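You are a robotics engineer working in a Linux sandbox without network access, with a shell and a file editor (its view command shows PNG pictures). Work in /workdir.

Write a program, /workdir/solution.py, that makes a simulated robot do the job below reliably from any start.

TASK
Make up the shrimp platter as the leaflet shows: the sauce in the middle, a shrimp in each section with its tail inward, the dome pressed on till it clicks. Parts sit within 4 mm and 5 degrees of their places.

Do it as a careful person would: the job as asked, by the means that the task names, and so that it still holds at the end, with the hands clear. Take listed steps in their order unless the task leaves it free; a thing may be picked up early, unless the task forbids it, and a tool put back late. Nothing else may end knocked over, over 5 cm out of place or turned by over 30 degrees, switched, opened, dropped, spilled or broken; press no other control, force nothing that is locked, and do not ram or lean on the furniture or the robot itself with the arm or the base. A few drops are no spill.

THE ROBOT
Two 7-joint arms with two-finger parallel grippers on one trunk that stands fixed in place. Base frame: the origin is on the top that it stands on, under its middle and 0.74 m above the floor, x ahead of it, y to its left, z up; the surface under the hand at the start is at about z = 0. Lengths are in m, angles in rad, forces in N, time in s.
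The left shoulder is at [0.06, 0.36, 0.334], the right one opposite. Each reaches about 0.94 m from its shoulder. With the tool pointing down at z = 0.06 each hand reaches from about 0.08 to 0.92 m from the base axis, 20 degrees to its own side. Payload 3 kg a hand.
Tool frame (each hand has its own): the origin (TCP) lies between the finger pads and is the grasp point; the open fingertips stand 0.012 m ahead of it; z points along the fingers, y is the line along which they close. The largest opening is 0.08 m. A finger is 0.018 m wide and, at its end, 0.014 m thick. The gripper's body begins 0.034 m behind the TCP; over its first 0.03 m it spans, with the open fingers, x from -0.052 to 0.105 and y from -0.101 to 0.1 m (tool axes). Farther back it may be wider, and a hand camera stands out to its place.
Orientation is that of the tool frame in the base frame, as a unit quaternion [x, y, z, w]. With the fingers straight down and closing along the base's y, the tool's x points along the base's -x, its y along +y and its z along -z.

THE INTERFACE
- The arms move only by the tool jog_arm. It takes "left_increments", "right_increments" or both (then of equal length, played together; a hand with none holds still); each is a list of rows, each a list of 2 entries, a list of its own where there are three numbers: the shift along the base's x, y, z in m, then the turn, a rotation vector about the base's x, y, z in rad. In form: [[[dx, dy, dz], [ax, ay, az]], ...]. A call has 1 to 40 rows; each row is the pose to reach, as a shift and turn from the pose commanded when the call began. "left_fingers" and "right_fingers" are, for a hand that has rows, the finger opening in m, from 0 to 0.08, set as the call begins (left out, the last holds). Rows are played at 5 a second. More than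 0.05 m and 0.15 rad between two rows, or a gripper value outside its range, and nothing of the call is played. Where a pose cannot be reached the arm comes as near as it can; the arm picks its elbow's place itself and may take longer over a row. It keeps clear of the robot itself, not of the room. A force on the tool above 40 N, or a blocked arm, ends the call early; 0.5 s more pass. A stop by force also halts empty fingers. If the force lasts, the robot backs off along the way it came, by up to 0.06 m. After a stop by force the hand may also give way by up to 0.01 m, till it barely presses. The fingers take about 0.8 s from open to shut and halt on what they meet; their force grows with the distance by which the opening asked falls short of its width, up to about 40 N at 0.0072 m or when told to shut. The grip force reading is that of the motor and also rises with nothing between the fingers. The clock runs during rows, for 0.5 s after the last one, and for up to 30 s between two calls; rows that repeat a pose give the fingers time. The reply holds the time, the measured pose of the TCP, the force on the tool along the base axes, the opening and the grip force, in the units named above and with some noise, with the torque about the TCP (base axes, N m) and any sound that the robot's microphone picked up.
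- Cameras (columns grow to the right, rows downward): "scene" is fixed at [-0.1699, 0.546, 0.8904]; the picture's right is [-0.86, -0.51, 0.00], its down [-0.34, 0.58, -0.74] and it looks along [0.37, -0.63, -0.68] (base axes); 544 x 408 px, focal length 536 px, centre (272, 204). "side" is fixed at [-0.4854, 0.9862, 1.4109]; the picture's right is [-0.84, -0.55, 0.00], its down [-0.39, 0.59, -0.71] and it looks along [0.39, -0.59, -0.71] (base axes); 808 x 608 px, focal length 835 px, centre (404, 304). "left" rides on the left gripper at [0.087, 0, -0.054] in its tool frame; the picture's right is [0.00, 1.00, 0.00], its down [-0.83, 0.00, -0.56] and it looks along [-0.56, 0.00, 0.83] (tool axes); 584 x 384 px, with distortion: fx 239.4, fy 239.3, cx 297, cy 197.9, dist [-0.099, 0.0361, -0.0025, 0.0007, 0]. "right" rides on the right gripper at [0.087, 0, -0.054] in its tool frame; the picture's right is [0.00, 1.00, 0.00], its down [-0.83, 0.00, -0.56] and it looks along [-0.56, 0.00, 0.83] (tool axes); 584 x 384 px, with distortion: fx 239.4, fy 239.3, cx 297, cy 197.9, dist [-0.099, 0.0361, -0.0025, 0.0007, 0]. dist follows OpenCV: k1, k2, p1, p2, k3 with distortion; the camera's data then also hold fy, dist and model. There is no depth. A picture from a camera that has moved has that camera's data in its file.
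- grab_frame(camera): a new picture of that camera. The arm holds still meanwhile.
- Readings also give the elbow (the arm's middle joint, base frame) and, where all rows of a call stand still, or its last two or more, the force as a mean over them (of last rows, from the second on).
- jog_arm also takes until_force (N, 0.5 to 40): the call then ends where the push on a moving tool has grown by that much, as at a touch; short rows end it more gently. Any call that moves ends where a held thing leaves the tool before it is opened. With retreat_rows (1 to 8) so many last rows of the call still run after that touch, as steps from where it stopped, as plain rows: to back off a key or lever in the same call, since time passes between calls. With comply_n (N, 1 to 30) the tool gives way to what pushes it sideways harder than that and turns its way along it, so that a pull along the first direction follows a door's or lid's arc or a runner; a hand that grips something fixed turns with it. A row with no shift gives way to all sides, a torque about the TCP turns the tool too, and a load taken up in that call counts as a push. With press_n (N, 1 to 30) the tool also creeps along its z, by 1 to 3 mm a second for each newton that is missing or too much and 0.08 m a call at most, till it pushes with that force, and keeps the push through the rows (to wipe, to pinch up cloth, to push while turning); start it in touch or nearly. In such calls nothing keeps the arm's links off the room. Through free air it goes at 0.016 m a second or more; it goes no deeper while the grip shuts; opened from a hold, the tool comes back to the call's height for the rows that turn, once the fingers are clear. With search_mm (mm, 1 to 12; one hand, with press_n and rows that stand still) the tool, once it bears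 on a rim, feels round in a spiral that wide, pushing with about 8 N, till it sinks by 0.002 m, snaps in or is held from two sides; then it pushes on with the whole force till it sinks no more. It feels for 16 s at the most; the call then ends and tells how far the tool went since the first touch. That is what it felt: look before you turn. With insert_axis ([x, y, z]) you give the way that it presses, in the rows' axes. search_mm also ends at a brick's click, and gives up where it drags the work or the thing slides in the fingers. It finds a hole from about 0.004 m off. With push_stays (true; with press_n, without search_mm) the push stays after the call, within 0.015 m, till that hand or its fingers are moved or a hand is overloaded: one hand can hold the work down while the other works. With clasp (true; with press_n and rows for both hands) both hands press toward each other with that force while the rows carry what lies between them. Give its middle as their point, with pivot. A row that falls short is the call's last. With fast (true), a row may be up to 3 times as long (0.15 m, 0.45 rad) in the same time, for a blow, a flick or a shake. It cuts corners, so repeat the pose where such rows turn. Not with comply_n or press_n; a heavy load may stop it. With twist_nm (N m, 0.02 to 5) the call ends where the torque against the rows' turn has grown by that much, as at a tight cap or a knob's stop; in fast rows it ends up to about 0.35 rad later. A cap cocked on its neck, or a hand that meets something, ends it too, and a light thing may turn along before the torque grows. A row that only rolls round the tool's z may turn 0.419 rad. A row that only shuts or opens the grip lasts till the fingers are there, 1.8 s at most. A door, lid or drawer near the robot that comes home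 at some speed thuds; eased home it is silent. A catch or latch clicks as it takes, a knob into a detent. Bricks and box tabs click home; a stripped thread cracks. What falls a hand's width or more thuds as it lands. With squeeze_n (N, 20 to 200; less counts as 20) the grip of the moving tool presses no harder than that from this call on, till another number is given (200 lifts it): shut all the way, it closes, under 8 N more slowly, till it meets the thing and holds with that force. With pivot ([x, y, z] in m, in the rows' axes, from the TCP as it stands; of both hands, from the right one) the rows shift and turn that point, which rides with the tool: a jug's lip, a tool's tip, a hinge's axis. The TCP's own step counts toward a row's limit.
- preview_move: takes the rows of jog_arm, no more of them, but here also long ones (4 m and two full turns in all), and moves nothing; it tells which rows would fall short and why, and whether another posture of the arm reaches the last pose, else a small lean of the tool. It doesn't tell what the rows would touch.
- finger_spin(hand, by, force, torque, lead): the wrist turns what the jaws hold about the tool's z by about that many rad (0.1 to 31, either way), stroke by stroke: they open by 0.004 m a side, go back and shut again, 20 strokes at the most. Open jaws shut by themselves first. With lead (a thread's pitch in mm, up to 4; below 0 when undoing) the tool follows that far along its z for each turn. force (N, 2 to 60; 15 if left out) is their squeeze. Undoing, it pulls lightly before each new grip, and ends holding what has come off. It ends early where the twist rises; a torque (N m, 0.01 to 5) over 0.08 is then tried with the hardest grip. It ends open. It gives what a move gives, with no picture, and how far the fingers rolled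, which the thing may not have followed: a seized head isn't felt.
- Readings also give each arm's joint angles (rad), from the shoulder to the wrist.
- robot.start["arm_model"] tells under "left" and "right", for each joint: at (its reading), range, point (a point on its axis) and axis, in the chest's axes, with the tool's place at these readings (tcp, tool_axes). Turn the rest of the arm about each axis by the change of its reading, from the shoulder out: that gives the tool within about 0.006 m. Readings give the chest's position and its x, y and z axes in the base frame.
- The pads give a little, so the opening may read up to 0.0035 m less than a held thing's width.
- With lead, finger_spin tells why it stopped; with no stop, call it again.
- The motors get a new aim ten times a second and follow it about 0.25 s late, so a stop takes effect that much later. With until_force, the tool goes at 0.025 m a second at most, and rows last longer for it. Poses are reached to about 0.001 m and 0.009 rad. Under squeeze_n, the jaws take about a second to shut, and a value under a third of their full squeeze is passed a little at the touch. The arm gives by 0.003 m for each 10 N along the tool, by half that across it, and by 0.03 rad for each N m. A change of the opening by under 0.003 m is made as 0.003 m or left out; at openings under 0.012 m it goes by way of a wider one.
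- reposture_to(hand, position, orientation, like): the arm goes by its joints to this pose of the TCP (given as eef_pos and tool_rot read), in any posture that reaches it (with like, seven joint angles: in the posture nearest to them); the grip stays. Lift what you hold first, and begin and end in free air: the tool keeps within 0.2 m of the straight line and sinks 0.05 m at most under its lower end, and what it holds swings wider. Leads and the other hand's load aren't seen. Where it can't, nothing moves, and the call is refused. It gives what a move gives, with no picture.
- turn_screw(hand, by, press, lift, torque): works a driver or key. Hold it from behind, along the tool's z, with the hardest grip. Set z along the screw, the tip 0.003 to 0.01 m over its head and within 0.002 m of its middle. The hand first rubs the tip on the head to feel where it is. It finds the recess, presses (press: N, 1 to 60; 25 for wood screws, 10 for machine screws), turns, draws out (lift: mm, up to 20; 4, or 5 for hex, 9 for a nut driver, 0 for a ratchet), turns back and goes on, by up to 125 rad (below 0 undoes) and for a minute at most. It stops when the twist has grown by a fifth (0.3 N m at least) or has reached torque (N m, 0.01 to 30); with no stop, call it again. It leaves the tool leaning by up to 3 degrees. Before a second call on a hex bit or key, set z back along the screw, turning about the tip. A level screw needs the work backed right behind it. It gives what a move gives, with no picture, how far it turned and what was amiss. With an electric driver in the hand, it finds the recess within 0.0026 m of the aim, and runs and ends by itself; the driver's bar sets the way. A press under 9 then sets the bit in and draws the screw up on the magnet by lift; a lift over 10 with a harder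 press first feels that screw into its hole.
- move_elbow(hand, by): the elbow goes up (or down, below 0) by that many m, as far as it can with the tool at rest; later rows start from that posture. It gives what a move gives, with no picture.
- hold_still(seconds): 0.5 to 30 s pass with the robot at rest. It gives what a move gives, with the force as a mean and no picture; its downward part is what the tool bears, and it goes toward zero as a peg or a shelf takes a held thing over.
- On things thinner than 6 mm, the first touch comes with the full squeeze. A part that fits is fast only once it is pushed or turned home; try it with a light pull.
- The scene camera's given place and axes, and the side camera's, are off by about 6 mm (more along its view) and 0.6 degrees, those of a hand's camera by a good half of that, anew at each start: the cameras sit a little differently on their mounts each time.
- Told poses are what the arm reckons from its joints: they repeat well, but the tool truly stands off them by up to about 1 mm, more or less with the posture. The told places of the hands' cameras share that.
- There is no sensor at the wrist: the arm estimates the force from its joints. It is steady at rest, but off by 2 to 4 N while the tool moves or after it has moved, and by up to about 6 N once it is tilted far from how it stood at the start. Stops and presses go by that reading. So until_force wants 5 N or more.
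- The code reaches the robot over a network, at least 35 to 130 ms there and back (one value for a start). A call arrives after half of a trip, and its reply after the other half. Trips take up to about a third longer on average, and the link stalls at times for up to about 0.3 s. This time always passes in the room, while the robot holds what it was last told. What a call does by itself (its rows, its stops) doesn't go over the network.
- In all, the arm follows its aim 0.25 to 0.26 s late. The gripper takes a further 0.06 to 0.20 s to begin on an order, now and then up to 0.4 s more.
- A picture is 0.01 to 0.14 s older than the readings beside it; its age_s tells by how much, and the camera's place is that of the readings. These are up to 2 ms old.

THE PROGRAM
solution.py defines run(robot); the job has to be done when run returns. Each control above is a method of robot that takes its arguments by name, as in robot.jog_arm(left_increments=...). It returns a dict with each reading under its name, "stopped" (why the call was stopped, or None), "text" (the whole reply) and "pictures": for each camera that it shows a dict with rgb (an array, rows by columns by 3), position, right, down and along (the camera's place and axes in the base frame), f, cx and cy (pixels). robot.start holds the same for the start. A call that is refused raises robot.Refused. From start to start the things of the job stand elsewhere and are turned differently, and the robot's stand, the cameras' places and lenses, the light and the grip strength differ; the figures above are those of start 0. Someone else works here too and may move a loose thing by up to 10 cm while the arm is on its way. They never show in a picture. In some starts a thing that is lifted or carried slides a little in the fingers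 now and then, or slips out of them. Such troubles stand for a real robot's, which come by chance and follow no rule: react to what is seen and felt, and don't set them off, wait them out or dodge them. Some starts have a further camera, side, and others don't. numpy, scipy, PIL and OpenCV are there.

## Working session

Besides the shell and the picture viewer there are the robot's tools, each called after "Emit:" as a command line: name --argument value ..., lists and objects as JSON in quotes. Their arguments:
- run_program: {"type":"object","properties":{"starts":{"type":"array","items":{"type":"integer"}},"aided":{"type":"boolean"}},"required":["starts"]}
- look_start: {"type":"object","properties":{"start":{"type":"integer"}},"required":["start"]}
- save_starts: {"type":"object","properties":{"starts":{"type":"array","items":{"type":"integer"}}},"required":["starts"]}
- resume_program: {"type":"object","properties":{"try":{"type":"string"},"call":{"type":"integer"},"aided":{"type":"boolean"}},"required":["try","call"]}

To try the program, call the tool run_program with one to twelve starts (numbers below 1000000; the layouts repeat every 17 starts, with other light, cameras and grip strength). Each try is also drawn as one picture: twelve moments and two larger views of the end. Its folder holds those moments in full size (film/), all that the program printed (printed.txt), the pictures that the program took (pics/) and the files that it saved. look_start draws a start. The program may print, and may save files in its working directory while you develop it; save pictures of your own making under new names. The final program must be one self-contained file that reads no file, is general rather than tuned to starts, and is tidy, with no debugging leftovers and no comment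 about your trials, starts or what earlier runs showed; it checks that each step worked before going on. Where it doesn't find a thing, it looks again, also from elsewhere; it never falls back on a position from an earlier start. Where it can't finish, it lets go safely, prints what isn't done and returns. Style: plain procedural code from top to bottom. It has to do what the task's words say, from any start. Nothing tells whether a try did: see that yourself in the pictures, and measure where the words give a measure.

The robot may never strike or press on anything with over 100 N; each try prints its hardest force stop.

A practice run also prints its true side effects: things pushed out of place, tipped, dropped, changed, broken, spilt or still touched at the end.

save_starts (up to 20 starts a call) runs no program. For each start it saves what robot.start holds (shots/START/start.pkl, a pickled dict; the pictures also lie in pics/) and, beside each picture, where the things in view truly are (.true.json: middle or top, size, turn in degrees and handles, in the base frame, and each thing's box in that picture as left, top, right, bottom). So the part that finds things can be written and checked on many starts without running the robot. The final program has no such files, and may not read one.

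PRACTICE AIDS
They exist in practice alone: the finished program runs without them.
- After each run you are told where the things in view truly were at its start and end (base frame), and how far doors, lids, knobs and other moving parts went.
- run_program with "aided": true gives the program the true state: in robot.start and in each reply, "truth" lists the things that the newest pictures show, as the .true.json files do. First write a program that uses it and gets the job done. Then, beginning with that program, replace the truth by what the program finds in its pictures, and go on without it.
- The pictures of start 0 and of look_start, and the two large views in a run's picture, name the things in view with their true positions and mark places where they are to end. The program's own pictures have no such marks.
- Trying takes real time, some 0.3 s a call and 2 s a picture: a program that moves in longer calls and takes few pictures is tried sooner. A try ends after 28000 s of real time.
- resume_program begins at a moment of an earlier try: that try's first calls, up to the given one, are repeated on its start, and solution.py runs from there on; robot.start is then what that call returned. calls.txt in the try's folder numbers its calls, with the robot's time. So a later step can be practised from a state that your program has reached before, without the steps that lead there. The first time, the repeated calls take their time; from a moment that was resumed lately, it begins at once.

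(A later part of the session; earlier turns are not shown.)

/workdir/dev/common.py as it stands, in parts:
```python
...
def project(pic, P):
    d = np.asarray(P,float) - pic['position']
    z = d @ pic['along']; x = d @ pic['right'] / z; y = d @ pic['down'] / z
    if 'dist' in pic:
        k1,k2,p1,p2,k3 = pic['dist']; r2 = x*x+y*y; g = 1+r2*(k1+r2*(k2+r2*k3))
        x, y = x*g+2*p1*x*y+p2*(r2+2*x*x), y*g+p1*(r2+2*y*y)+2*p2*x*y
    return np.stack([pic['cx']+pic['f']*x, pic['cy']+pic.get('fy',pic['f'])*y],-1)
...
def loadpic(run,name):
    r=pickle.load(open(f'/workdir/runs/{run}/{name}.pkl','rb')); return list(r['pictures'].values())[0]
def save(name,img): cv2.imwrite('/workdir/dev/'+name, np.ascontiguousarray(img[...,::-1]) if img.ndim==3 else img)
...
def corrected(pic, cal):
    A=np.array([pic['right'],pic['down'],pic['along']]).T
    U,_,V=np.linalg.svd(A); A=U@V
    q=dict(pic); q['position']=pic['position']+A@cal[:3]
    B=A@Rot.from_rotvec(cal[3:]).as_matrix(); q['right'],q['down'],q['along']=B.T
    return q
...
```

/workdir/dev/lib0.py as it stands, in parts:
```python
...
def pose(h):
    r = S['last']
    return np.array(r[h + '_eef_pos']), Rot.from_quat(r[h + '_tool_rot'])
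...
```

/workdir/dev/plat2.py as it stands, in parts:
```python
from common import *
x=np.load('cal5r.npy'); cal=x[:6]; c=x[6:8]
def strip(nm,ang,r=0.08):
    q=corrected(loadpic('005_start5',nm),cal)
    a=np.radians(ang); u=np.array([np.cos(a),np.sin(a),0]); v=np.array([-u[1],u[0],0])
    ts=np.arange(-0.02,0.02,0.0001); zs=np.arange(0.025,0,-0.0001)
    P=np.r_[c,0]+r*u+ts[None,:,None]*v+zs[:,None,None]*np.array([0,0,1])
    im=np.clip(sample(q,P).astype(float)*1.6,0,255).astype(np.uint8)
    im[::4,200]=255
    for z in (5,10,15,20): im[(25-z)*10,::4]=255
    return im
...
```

View /workdir/dev/m1.png

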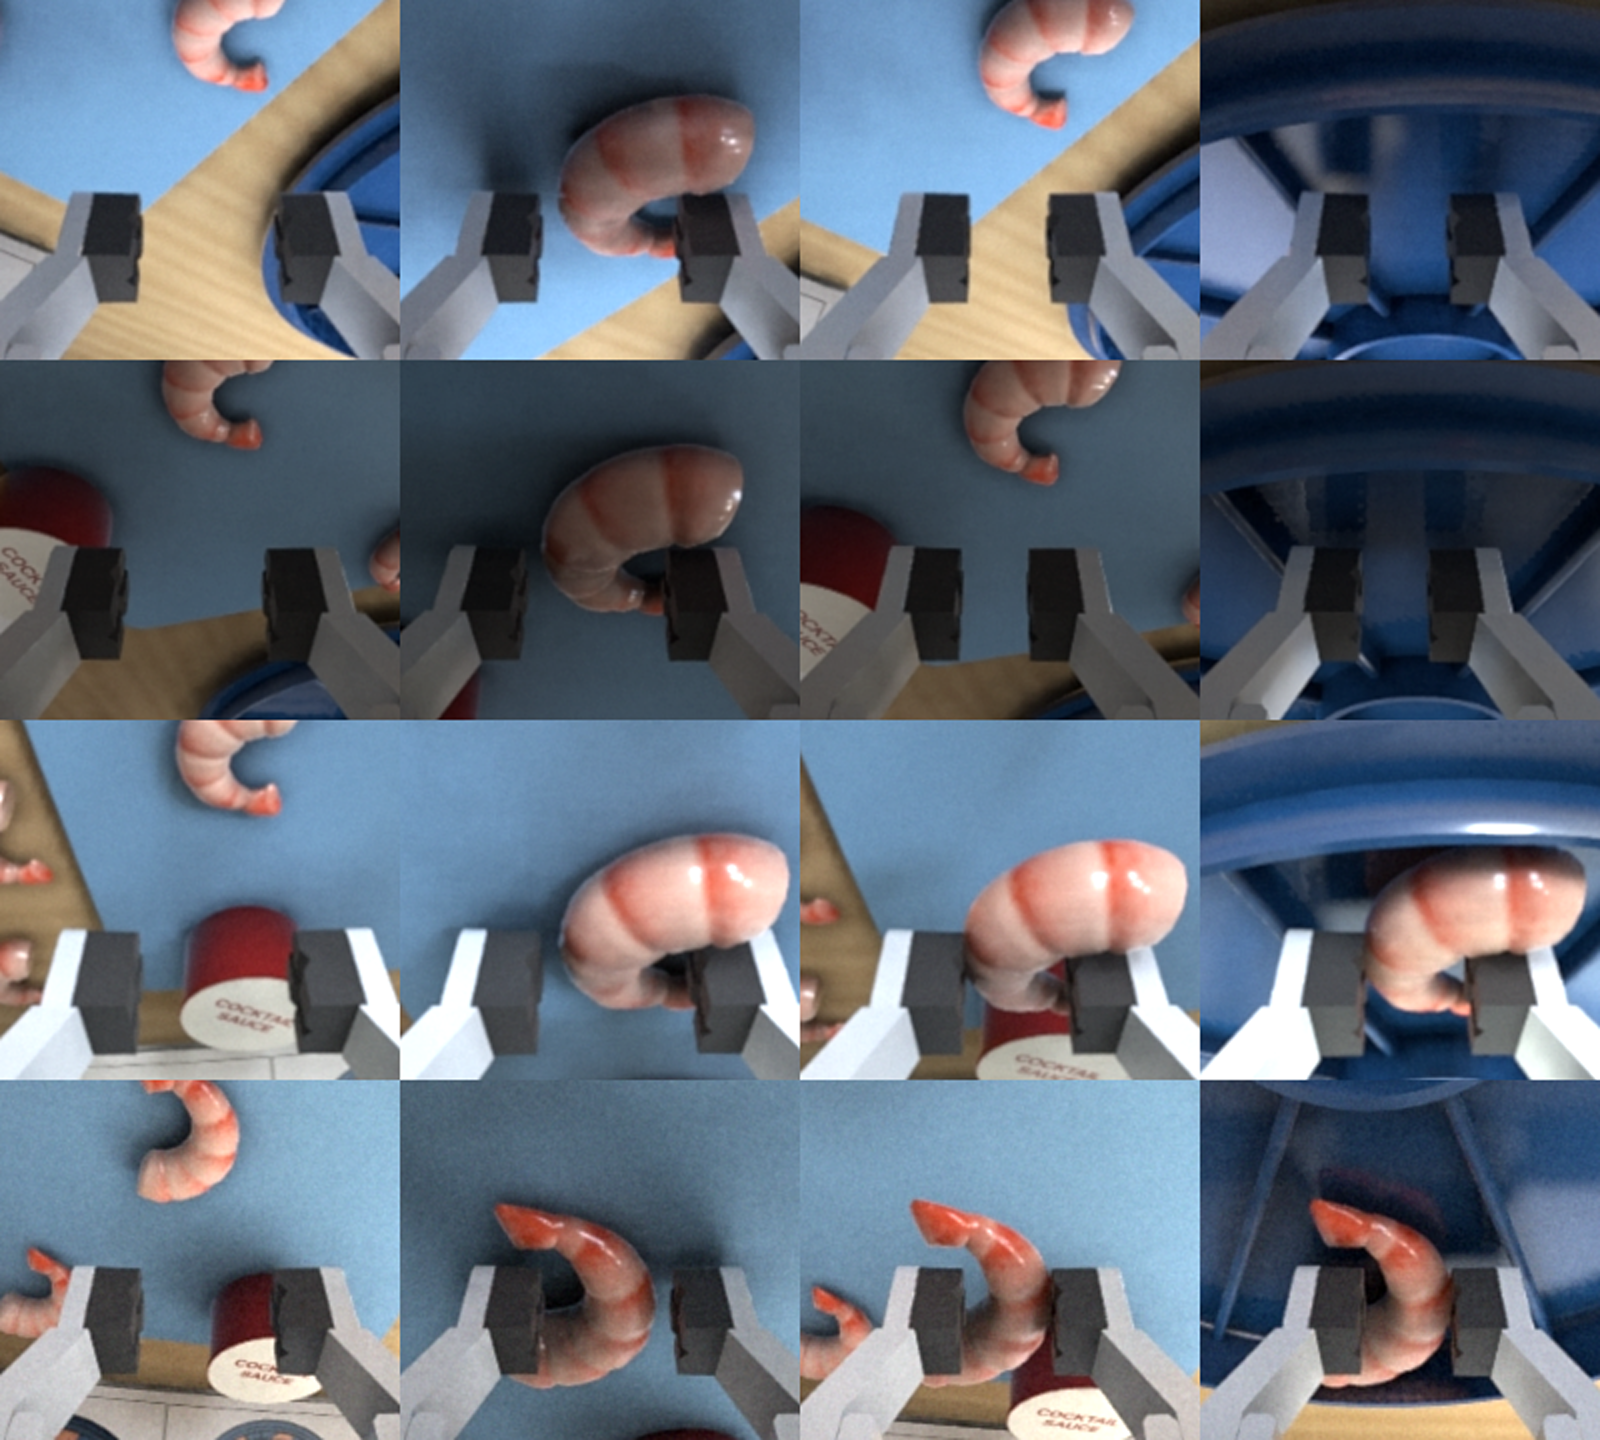

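```bash
cd /workdir/dev; cat > shape.py <<'E'
from common import *
from scipy.interpolate import PchipInterpolator
x=np.load('cal5r.npy'); cal=x[:6]
names=[f'sa{k}' for k in range(8)]+[f'sb{k}' for k in range(4)]+[f'sc{k}' for k in range(4)]+['c1','g0']
pics=[corrected(loadpic('005_start5',n),cal) for n in names]
# sections: inner x,y, outer x,y, z centre, half height
T0=np.array([[7,-13,23.5,-20,8,7],[7,-9.5,26.5,-9,8,8],[5.5,-4.5,24.5,1,8,8],[3.5,-2,18.5,9.5,8,8],[0,0.3,9,15.5,7.5,7.5],[-4,1.2,-1,17.5,7,7],[-8,1,-10,15.5,6.5,6.5],[-12,-0.5,-17,10.5,6,6],[-15,-2.5,-22.5,2.5,5,5],[-17,-5,-24.5,-4,4.5,4],[-16.5,-9,-27,-10,4,3],[-15.5,-13,-27,-16.5,4,2]],float)
ang=np.linspace(0,2*np.pi,32,endpoint=False)
def rings(T):
    a=np.c_[T[:,0:2],T[:,4]]; b=np.c_[T[:,2:4],T[:,4]]
    return ((a+b)[:,None]/2+(b-a)[:,None]/2*np.cos(ang)[None,:,None]+T[:,5][:,None,None]*np.sin(ang)[None,:,None]*np.array([0,0,1.]))/1000
def world(T,pose): return Rot.from_euler('z',pose[2]).apply(rings(T).reshape(-1,3))+[pose[0],pose[1],0.008]
def outline(pic,W,M=32,step=2.0):
    uv=project(pic,W)-0.5
    lo=uv.min(0)-4; sz=np.ceil((uv.max(0)+4-lo)*4).astype(int); mask=np.zeros(sz[::-1],np.uint8)
    I,J,F,N=[],[],[],[]
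    for k in range(len(W)//M-1):
        h=cv2.convexHull(uv[k*M:k*M+2*M].astype(np.float32),returnPoints=False)[:,0]+k*M
        cv2.fillConvexPoly(mask,np.round((uv[h]-lo)*4).astype(np.int32),1)
        e=uv[np.roll(h,-1)]-uv[h]; L=np.linalg.norm(e,axis=1); s=np.r_[0,np.cumsum(L)]
        t=np.arange(0.3,s[-1],step); i=np.searchsorted(s,t)-1
        I+=list(h[i]); J+=list(np.roll(h,-1)[i]); F+=list((t-s[i])/L[i]); N+=list(np.c_[e[i,1],-e[i,0]]/L[i,None])
    I,J,F,N=map(np.array,(I,J,F,N))
    p=uv[I]*(1-F[:,None])+uv[J]*F[:,None]
    k=np.round((p+0.5*N-lo)*4).astype(int); ok=mask[k[:,1],k[:,0]]==0
    return I[ok],J[ok],F[ok],N[ok],p[ok]
def feat(rgb):
    l=np.log(cv2.GaussianBlur(rgb.astype(np.float32),(0,0),0.7)+6)
    return l[...,0]-1.5*l[...,1]+0.5*l[...,2]
def edges(pic,p,N,reach):
    t=np.arange(-reach-3,reach+3.01,0.25)
    xy=(p[:,None]+t[None,:,None]*N[:,None]).astype(np.float32)
    pr=cv2.remap(feat(pic['rgb']),xy[...,0],xy[...,1],cv2.INTER_LINEAR)
    pr=np.clip(pr,-0.15,0.2)
    k=np.r_[np.ones(10),0,-np.ones(10)]/10
    r=ndi.correlate1d(pr,k,axis=1)[:,12:-12]
    t0=t[12:-12][r.argmax(1)]
    c=cv2.remap(cv2.GaussianBlur(pic['rgb'].astype(np.float32),(0,0),0.6),xy[...,0],xy[...,1],cv2.INTER_CUBIC)
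    g=np.linalg.norm(c[:,4:]-c[:,:-4],axis=2)*np.exp(-0.5*((t[2:-2]-t0[:,None])/1.2)**2)
    return t[2:-2][g.argmax(1)],t0
if __name__=='__main__':
  T=T0.copy(); pose=np.array([0.3436,-0.1564,np.radians(11)]); off=np.zeros((len(pics),2))
  for it in range(6):
    W=world(T,pose); C=[]
    for k,p in enumerate(pics):
        I,J,F,N,q=outline(p,W); t,t0=edges(p,q,N,5 if it<2 else 3)
        e=q+N*t[:,None]; ok=~((e[:,1]>255)&(abs(e[:,0]-297)>25)); C.append((I[ok],J[ok],F[ok],N[ok],e[ok]))
        if it==5 and k<3: print('chroma edge minus gradient edge',np.median(t0-t))
    def res(v):
        Tn=v[:T.size].reshape(T.shape); o=v[T.size:].reshape(-1,2); W=world(Tn,pose); out=[]
        for p,(I,J,F,N,e),oo in zip(pics,C,o):
            uv=project(p,W[I]*(1-F[:,None])+W[J]*F[:,None])-0.5+oo; out.append(((uv-e)*N).sum(1))
        return np.r_[np.concatenate(out),(Tn-T0).ravel()*0.5,o.ravel()*2,np.diff(Tn[:,4:],2,axis=0).ravel()*1.5]
    r=least_squares(res,np.r_[T.ravel(),off.ravel()],loss='soft_l1',f_scale=0.7,max_nfev=8); T=r.x[:T.size].reshape(T.shape); off=r.x[T.size:].reshape(-1,2)
    print(it,np.median(abs(r.fun)),np.percentile(abs(r.fun),90))
  np.set_printoptions(suppress=True); print(np.round(T,1)); print(np.round(off,1).T); np.save('shrimp.npy',T)
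  R=rings(T).reshape(-1,3); print(R.min(0),R.max(0))
E
time python3 shape.py
```

```text
0 0.27759308252463777 0.8032089076579958
1 0.27272535581020724 0.7297923699459694
2 0.26611262801625296 0.7163042202463031
3 0.2621010877669092 0.6991774540147141
4 0.25972766992852947 0.6942561176663492
chroma edge minus gradient edge 0.5
chroma edge minus gradient edge 0.5
chroma edge minus gradient edge 0.5
5 0.24759712104551018 0.7047556845313343
[[  7.6 -13.9  24.2 -19.6   6.8   7.9]
 [  6.9 -11.2  27.8 -10.7   7.8   9.2]
 [  6.3  -5.7  25.3   2.    7.4   9.1]
 [  5.   -3.4  20.    9.9   7.3   8.9]
 [  0.6   0.2  10.7  16.8   7.1   8.4]
 [ -2.3   1.1  -1.1  18.3   6.5   7.6]
 [ -6.4   1.4  -9.6  16.6   5.8   6.8]
 [-10.9  -0.4 -18.7  10.7   5.1   6. ]
 [-14.4  -2.4 -22.5   4.9   4.    4.9]
 [-16.9  -5.5 -25.1  -3.1   3.5   3.7]
 [-16.1  -9.2 -28.5 -11.6   3.5   2.6]
 [-14.9 -14.2 -28.  -17.9   1.6   1.2]]
[[-0.6 -0.1  0.4 -0.3 -0.2  0.5 -0.5 -0.2 -0.2 -0.1 -0.3 -0.1  0.1 -0.2
  -0.4 -0.1  0.4 -0.4]
 [ 0.   0.2 -0.  -0.1  0.2  0.3  0.1 -0.6 -0.2 -0.4 -0.1  0.1  0.3  0.2
   0.1  0.6  0.3  0. ]]
[-0.02849206 -0.01964548 -0.00171767] [0.02782431 0.01833326 0.01694595]
real	0m3.600s
user	0m5.911s
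sys	0m0.148s
```

```bash
cd /workdir; ls; ls dev runs; cat dev/common.py; cat dev/lib0.py
```

```text
dev
pics
runs
shots
solution.py
start0
dev:
cal5r.npy
common.py
leaf.py
lib0.py
m1.png
m2.png
m3.png
plat.py
plat2.py
shape.py
shrimp.npy

runs:
002_start5
003_start5
004_start3
005_start5
006_start0
006_start12
006_start13
006_start2
006_start4
006_start5
006_start6
006_start7
import json,glob,pickle,numpy as np
def truth(s):
    seen={}
    for f in glob.glob(f'/workdir/shots/{s}/pics/*.true.json'):
        for o in json.load(open(f))['things']:
            o=dict(o); o.pop('box',None)
            seen[json.dumps(o)]=o
    return list(seen.values())
def start(s): return pickle.load(open(f'/workdir/shots/{s}/start.pkl','rb'))
import cv2
def project(pic, P):
    d = np.asarray(P,float) - pic['position']
    z = d @ pic['along']; x = d @ pic['right'] / z; y = d @ pic['down'] / z
    if 'dist' in pic:
        k1,k2,p1,p2,k3 = pic['dist']; r2 = x*x+y*y; g = 1+r2*(k1+r2*(k2+r2*k3))
        x, y = x*g+2*p1*x*y+p2*(r2+2*x*x), y*g+p1*(r2+2*y*y)+2*p2*x*y
    return np.stack([pic['cx']+pic['f']*x, pic['cy']+pic.get('fy',pic['f'])*y],-1)
def sample(pic, P, img=None, off=-0.5):
    uv = project(pic,P).astype(np.float32)+off
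    return cv2.remap(pic['rgb'] if img is None else img, uv[...,0], uv[...,1], cv2.INTER_CUBIC)
def loadpic(run,name):
    r=pickle.load(open(f'/workdir/runs/{run}/{name}.pkl','rb')); return list(r['pictures'].values())[0]
def save(name,img): cv2.imwrite('/workdir/dev/'+name, np.ascontiguousarray(img[...,::-1]) if img.ndim==3 else img)
from scipy.spatial.transform import Rotation as Rot
from scipy.optimize import least_squares
from scipy import ndimage as ndi
def corrected(pic, cal):
    A=np.array([pic['right'],pic['down'],pic['along']]).T
    U,_,V=np.linalg.svd(A); A=U@V
    q=dict(pic); q['position']=pic['position']+A@cal[:3]
    B=A@Rot.from_rotvec(cal[3:]).as_matrix(); q['right'],q['down'],q['along']=B.T
    return q
def normed(pic, uv):
    K=np.array([[pic['f'],0,pic['cx']-.5],[0,pic.get('fy',pic['f']),pic['cy']-.5],[0,0,1]])
    n=cv2.undistortPointsIter(np.asarray(uv,float).reshape(-1,1,2),K,np.array(pic.get('dist',np.zeros(5)),float),None,None,(3,30,1e-9)).reshape(-1,2)
    return np.c_[n,np.ones(len(n))]
def rays(pic,n):
    d=n@np.array([pic['right'],pic['down'],pic['along']]); return d/np.linalg.norm(d,axis=1,keepdims=True)
def subpix(rgb, mask, pts, reach=3):
    g=cv2.GaussianBlur(mask.astype(np.float32),(0,0),2.0)
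    gy,gx=np.gradient(g); n=np.c_[gx[pts[:,1],pts[:,0]],gy[pts[:,1],pts[:,0]]]; n/=np.linalg.norm(n,axis=1,keepdims=True)+1e-9
    t=np.arange(-reach-1,reach+1.01,0.25)
    xy=(pts[:,None,:]+t[None,:,None]*n[:,None,:]).astype(np.float32)
    im=cv2.GaussianBlur(rgb.astype(np.float32),(0,0),0.7)
    pr=cv2.remap(im,xy[...,0],xy[...,1],cv2.INTER_CUBIC)
    gr=np.linalg.norm(pr[:,4:]-pr[:,:-4],axis=2)*np.exp(-0.5*(t[2:-2]/reach)**2)
    k=gr.argmax(1)
    return pts+t[2:-2][k][:,None]*n
import numpy as np, pickle
from scipy.spatial.transform import Rotation as Rot
S = {}
CAM_P = np.array([0.087, 0, -0.054])
def down(yaw=0.0, pitch=0.0):
    return Rot.from_euler('z', yaw) * Rot.from_euler('y', -pitch) * Rot.from_quat([0, 1, 0, 0])
def pose(h):
    r = S['last']
    return np.array(r[h + '_eef_pos']), Rot.from_quat(r[h + '_tool_rot'])
def move(robot, h, p, R, step=0.04, turn=0.14, fingers=None, **kw):
    p0, R0 = S.get('cmd' + h) or pose(h)
    d = np.array(p) - p0; w = (R * R0.inv()).as_rotvec()
    n = max(1, int(np.ceil(max(np.linalg.norm(d) / step, np.linalg.norm(w) / turn))))
    rows = [[(d * k / n).tolist(), (w * k / n).tolist()] for k in range(1, n + 1)]
    a = {h + '_increments': rows}
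    if fingers is not None: a[h + '_fingers'] = fingers
    r = robot.jog_arm(**a, **kw)
    S['last'] = r
    S['cmd' + h] = (np.array(p, float), R) if not r['stopped'] else None
    q, Q = pose(h)
    print('move', h, np.round(p, 4), 'err', np.round((q - p) * 1000, 1), np.round((Q * R.inv()).as_rotvec(degrees=True), 2), 'stop', r['stopped'], 't', r['time'], 'F', r[h + '_force'], 'gap', r[h + '_finger_gap'], r[h+'_gripper_force'], list(r.get('pictures') or []))
    return r
def shot(robot, cam, name):
    r = robot.grab_frame(camera=cam)
    pickle.dump(r, open(name + '.pkl', 'wb'))
    return r
def cam_at(c, yaw, pitch):
    R = down(yaw, pitch)
    return np.array(c) - R.apply(CAM_P), R
```

```bash
cd /workdir; cat dev/plat.py; cat dev/shape.py; cat solution.py | tail -80
```

```text
from common import *
names=[f'pa{k}' for k in range(5)]+[f'pb{k}' for k in range(5)]+['pc1','pc2','dc0','pc0']
pics=[loadpic('005_start5',n) for n in names]
E=[];vis=[]
for p in pics:
    im=cv2.GaussianBlur(p['rgb'].astype(np.float32),(0,0),0.8)+4
    b=(im[...,2]-im[...,0])/(im[...,2]+im[...,0])
    m=b>0.0
    lab,n=ndi.label(m); uv=project(p,np.array([[0.365,0.148+0.1,0.004]]))[0].astype(int)
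    l=lab[np.clip(uv[1],0,383),uv[0]]
    m=ndi.binary_fill_holes(lab==l)
    c=max(cv2.findContours(m.astype(np.uint8),cv2.RETR_EXTERNAL,cv2.CHAIN_APPROX_NONE)[0],key=len)[:,0]
    c=c[(c[:,1]>5)&(c[:,1]<258)&(c[:,0]>5)&(c[:,0]<578)|((c[:,1]>=258)&(c[:,1]<360)&(abs(c[:,0]-297)<70))][::3]
    e=subpix(p['rgb'],m,c); E.append(normed(p,e))
    v=p['rgb'].copy()
    for x,y in e: v[int(round(y)),int(round(x))]=(255,0,0)
    vis.append(v)
def res(x):
    out=[]
    for p,n in zip(pics,E):
        q=corrected(p,x[:6]); d=rays(q,n); o=q['position']
        rr=[]
        for r,z in ((x[8],0),(x[9],x[10]),(x[11],x[12])):
            t=(z-o[2])/d[:,2]; P=o+t[:,None]*d; v=P[:,:2]-x[6:8]; rho=np.linalg.norm(v,axis=1)
            u=v/rho[:,None]; s=np.abs(d[:,2])/np.hypot(d[:,2],(d[:,:2]*u).sum(1))
            rr.append((rho-r)*s/t*240)
        out.append(np.min(rr,0))
    return out
x0=np.r_[np.zeros(6),0.365,0.148,0.134,0.134,0.008,0.124,0.024]
r=least_squares(lambda x:np.concatenate(res(x)),x0,loss='cauchy',f_scale=0.7,x_scale=1e-3)
print(np.round(r.x*1000,2)); print([np.round(np.median(abs(a)),2) for a in res(r.x)],[np.round(np.median(a),2) for a in res(r.x)])
np.save('cal5r.npy',r.x[:8])
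save('m1.png',np.vstack([np.hstack(vis[i:i+3]) for i in (0,5)]))
# radial profile by multi-view consistency
cal=r.x[:6]; c=r.x[6:8]
rs=np.arange(0.015,0.145,0.0001); 
rows=[]
for nm,angs in (('pc1',[-93,87]),('pc2',[-93,87,177]),('pb0',[177,87]),('pa0',[177,87,-3])):
    q=corrected(pics[names.index(nm)],cal)
    for a in np.radians(angs):
        u=np.array([np.cos(a),np.sin(a),0])
        zs=np.arange(0.03,-0.005,-0.0001)
        P=np.r_[c,0]+rs[None,:,None]*u+zs[:,None,None]*np.array([0,0,1])
        rows.append(sample(q,P).astype(float))
def grid(im):
    im=np.clip(im*1.6,0,255).astype(np.uint8).copy()
    for r_ in np.arange(20,145,10): im[::5,int((r_-15)*10)]=255
    for z_ in (0,10,20): im[int((30-z_)*10),::5]=255
    return im
save('m2.png',np.vstack([grid(rows[i]) for i in (0,1,3,7)]))
from common import *
from scipy.interpolate import PchipInterpolator
x=np.load('cal5r.npy'); cal=x[:6]
names=[f'sa{k}' for k in range(8)]+[f'sb{k}' for k in range(4)]+[f'sc{k}' for k in range(4)]+['c1','g0']
pics=[corrected(loadpic('005_start5',n),cal) for n in names]
# sections: inner x,y, outer x,y, z centre, half height
T0=np.array([[7,-13,23.5,-20,8,7],[7,-9.5,26.5,-9,8,8],[5.5,-4.5,24.5,1,8,8],[3.5,-2,18.5,9.5,8,8],[0,0.3,9,15.5,7.5,7.5],[-4,1.2,-1,17.5,7,7],[-8,1,-10,15.5,6.5,6.5],[-12,-0.5,-17,10.5,6,6],[-15,-2.5,-22.5,2.5,5,5],[-17,-5,-24.5,-4,4.5,4],[-16.5,-9,-27,-10,4,3],[-15.5,-13,-27,-16.5,4,2]],float)
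ang=np.linspace(0,2*np.pi,32,endpoint=False)
def rings(T):
    a=np.c_[T[:,0:2],T[:,4]]; b=np.c_[T[:,2:4],T[:,4]]
    return ((a+b)[:,None]/2+(b-a)[:,None]/2*np.cos(ang)[None,:,None]+T[:,5][:,None,None]*np.sin(ang)[None,:,None]*np.array([0,0,1.]))/1000
def world(T,pose): return Rot.from_euler('z',pose[2]).apply(rings(T).reshape(-1,3))+[pose[0],pose[1],0.008]
def outline(pic,W,M=32,step=2.0):
    uv=project(pic,W)-0.5
    lo=uv.min(0)-4; sz=np.ceil((uv.max(0)+4-lo)*4).astype(int); mask=np.zeros(sz[::-1],np.uint8)
    I,J,F,N=[],[],[],[]
    for k in range(len(W)//M-1):
        h=cv2.convexHull(uv[k*M:k*M+2*M].astype(np.float32),returnPoints=False)[:,0]+k*M
        cv2.fillConvexPoly(mask,np.round((uv[h]-lo)*4).astype(np.int32),1)
        e=uv[np.roll(h,-1)]-uv[h]; L=np.linalg.norm(e,axis=1); s=np.r_[0,np.cumsum(L)]
        t=np.arange(0.3,s[-1],step); i=np.searchsorted(s,t)-1
        I+=list(h[i]); J+=list(np.roll(h,-1)[i]); F+=list((t-s[i])/L[i]); N+=list(np.c_[e[i,1],-e[i,0]]/L[i,None])
    I,J,F,N=map(np.array,(I,J,F,N))
    p=uv[I]*(1-F[:,None])+uv[J]*F[:,None]
    k=np.round((p+0.5*N-lo)*4).astype(int); ok=mask[k[:,1],k[:,0]]==0
    return I[ok],J[ok],F[ok],N[ok],p[ok]
def feat(rgb):
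    l=np.log(cv2.GaussianBlur(rgb.astype(np.float32),(0,0),0.7)+6)
    return l[...,0]-1.5*l[...,1]+0.5*l[...,2]
def edges(pic,p,N,reach):
    t=np.arange(-reach-3,reach+3.01,0.25)
    xy=(p[:,None]+t[None,:,None]*N[:,None]).astype(np.float32)
    pr=cv2.remap(feat(pic['rgb']),xy[...,0],xy[...,1],cv2.INTER_LINEAR)
    pr=np.clip(pr,-0.15,0.2)
    k=np.r_[np.ones(10),0,-np.ones(10)]/10
    r=ndi.correlate1d(pr,k,axis=1)[:,12:-12]
    t0=t[12:-12][r.argmax(1)]
    c=cv2.remap(cv2.GaussianBlur(pic['rgb'].astype(np.float32),(0,0),0.6),xy[...,0],xy[...,1],cv2.INTER_CUBIC)
    g=np.linalg.norm(c[:,4:]-c[:,:-4],axis=2)*np.exp(-0.5*((t[2:-2]-t0[:,None])/1.2)**2)
    return t[2:-2][g.argmax(1)],t0
if __name__=='__main__':
  T=T0.copy(); pose=np.array([0.3436,-0.1564,np.radians(11)]); off=np.zeros((len(pics),2))
  for it in range(6):
    W=world(T,pose); C=[]
    for k,p in enumerate(pics):
        I,J,F,N,q=outline(p,W); t,t0=edges(p,q,N,5 if it<2 else 3)
        e=q+N*t[:,None]; ok=~((e[:,1]>255)&(abs(e[:,0]-297)>25)); C.append((I[ok],J[ok],F[ok],N[ok],e[ok]))
        if it==5 and k<3: print('chroma edge minus gradient edge',np.median(t0-t))
    def res(v):
        Tn=v[:T.size].reshape(T.shape); o=v[T.size:].reshape(-1,2); W=world(Tn,pose); out=[]
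        for p,(I,J,F,N,e),oo in zip(pics,C,o):
            uv=project(p,W[I]*(1-F[:,None])+W[J]*F[:,None])-0.5+oo; out.append(((uv-e)*N).sum(1))
        return np.r_[np.concatenate(out),(Tn-T0).ravel()*0.5,o.ravel()*2,np.diff(Tn[:,4:],2,axis=0).ravel()*1.5]
    r=least_squares(res,np.r_[T.ravel(),off.ravel()],loss='soft_l1',f_scale=0.7,max_nfev=8); T=r.x[:T.size].reshape(T.shape); off=r.x[T.size:].reshape(-1,2)
    print(it,np.median(abs(r.fun)),np.percentile(abs(r.fun),90))
  np.set_printoptions(suppress=True); print(np.round(T,1)); print(np.round(off,1).T); np.save('shrimp.npy',T)
  R=rings(T).reshape(-1,3); print(R.min(0),R.max(0))
import numpy as np, pickle
from scipy.spatial.transform import Rotation as Rot
S = {}
CAM_P = np.array([0.087, 0, -0.054])
def down(yaw=0.0, pitch=0.0):
    return Rot.from_euler('z', yaw) * Rot.from_euler('y', -pitch) * Rot.from_quat([0, 1, 0, 0])
def pose(h):
    r = S['last']
    return np.array(r[h + '_eef_pos']), Rot.from_quat(r[h + '_tool_rot'])
def move(robot, h, p, R, step=0.04, turn=0.14, fingers=None, **kw):
    p0, R0 = S.get('cmd' + h) or pose(h)
    d = np.array(p) - p0; w = (R * R0.inv()).as_rotvec()
    n = max(1, int(np.ceil(max(np.linalg.norm(d) / step, np.linalg.norm(w) / turn))))
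    rows = [[(d * k / n).tolist(), (w * k / n).tolist()] for k in range(1, n + 1)]
    a = {h + '_increments': rows}
    if fingers is not None: a[h + '_fingers'] = fingers
    r = robot.jog_arm(**a, **kw)
    S['last'] = r
    S['cmd' + h] = (np.array(p, float), R) if not r['stopped'] else None
    q, Q = pose(h)
    print('move', h, np.round(p, 4), 'err', np.round((q - p) * 1000, 1), np.round((Q * R.inv()).as_rotvec(degrees=True), 2), 'stop', r['stopped'], 't', r['time'], 'F', r[h + '_force'], 'gap', r[h + '_finger_gap'], r[h+'_gripper_force'], list(r.get('pictures') or []))
    return r
def shot(robot, cam, name):
    r = robot.grab_frame(camera=cam)
    pickle.dump(r, open(name + '.pkl', 'wb'))
    return r
def cam_at(c, yaw, pitch):
    R = down(yaw, pitch)
    return np.array(c) - R.apply(CAM_P), R
def short(r):
    x = [l for l in r['text'].split('\n') if not any(k in l for k in ('eef_pos','tool_rot','_force','torque','finger_gap','joint angles','elbow','chest','time:','allow a turn','mean force'))]
    if x: print('   ', x)
def run(robot):
    S['last'] = robot.start
    T = robot.start['truth']
    g = lambda n: [o for o in T if n in o['name']]
    P = g('blue shrimp')[0]
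    level = {357: 0.019, 375: 0.018, 380: 0.017, 365: 0.016, 341: 0.015, 323: 0.014, 382: 0.012, 255: 0.0}[round(P['centre'][0] * 1000)]
    sh = min((o for o in g('cooked') if o['tilt'] == 0), key=lambda o: np.hypot(o['centre'][0] - 0.33, o['centre'][1] + 0.17))
    s = np.array(sh['centre']); y = np.radians(sh['yaw'])
    yaw = (y + np.pi / 3) % np.pi - np.pi / 3
    move(robot, 'left', [0.45, 0.55, 0.3], down())
    move(robot, 'right', [0.37, -0.2, 0.25], down(yaw / 2))
    R = down(yaw)
    gp = s + Rot.from_euler('z', y).apply([-0.005, 0.007, 0.0075])
    move(robot, 'right', gp + [0, 0, 0.07], R, fingers=0.030); shot(robot, 'right', 'g0')
    move(robot, 'right', gp + [0, 0, 0.017], R)
    r = move(robot, 'right', gp, R, step=0.0015, until_force=5); short(r); shot(robot, 'right', 'g1')
    r = move(robot, 'right', gp, R, fingers=level); short(r)
    r = robot.hold_still(seconds=0.7); short(r); print('GRIP', level, r['right_finger_gap'], r['right_gripper_force'], r['right_force'])
    r = move(robot, 'right', gp + [0, 0, 0.05], R, step=0.015); short(r); r = shot(robot, 'right', 'g2')
    print(sh, [o for o in r['truth'] if 'cooked' in o['name'] and o['centre'][2] > 0.04])
    a = min(np.radians(P['yaw'] + 45 * np.arange(-8, 8)), key=lambda a: abs((a - y + np.pi) % (2 * np.pi) - np.pi))
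    d = (a - y + np.pi) % (2 * np.pi) - np.pi
    t = np.array([*P['centre'][:2], 0.016]) + Rot.from_euler('z', a).apply([0.087, 0, 0])
    tp = t + Rot.from_euler('z', a).apply([-0.005, 0.007, 0.0075 + 0.0025])
    R = down(yaw + d)
    r = move(robot, 'right', tp + [0, 0, 0.05], R, step=0.025); short(r); shot(robot, 'right', 'g3')
    move(robot, 'right', tp + [0, 0, 0.012], R)
    r = move(robot, 'right', tp, R, step=0.0015, until_force=5); short(r); shot(robot, 'right', 'g4')
    r = move(robot, 'right', tp, R, fingers=0.026); short(r)
    r = move(robot, 'right', tp + [0, 0, 0.07], R, step=0.015); short(r); r = shot(robot, 'right', 'g5')
    o = min((o for o in r['truth'] if 'cooked' in o['name']), key=lambda o: np.linalg.norm(o['centre'] - t))
    print('RESULT', level, np.round(Rot.from_euler('z', -a).apply(o['centre'] - t) * 1000, 1), o['yaw'] - np.degrees(a), o)
```

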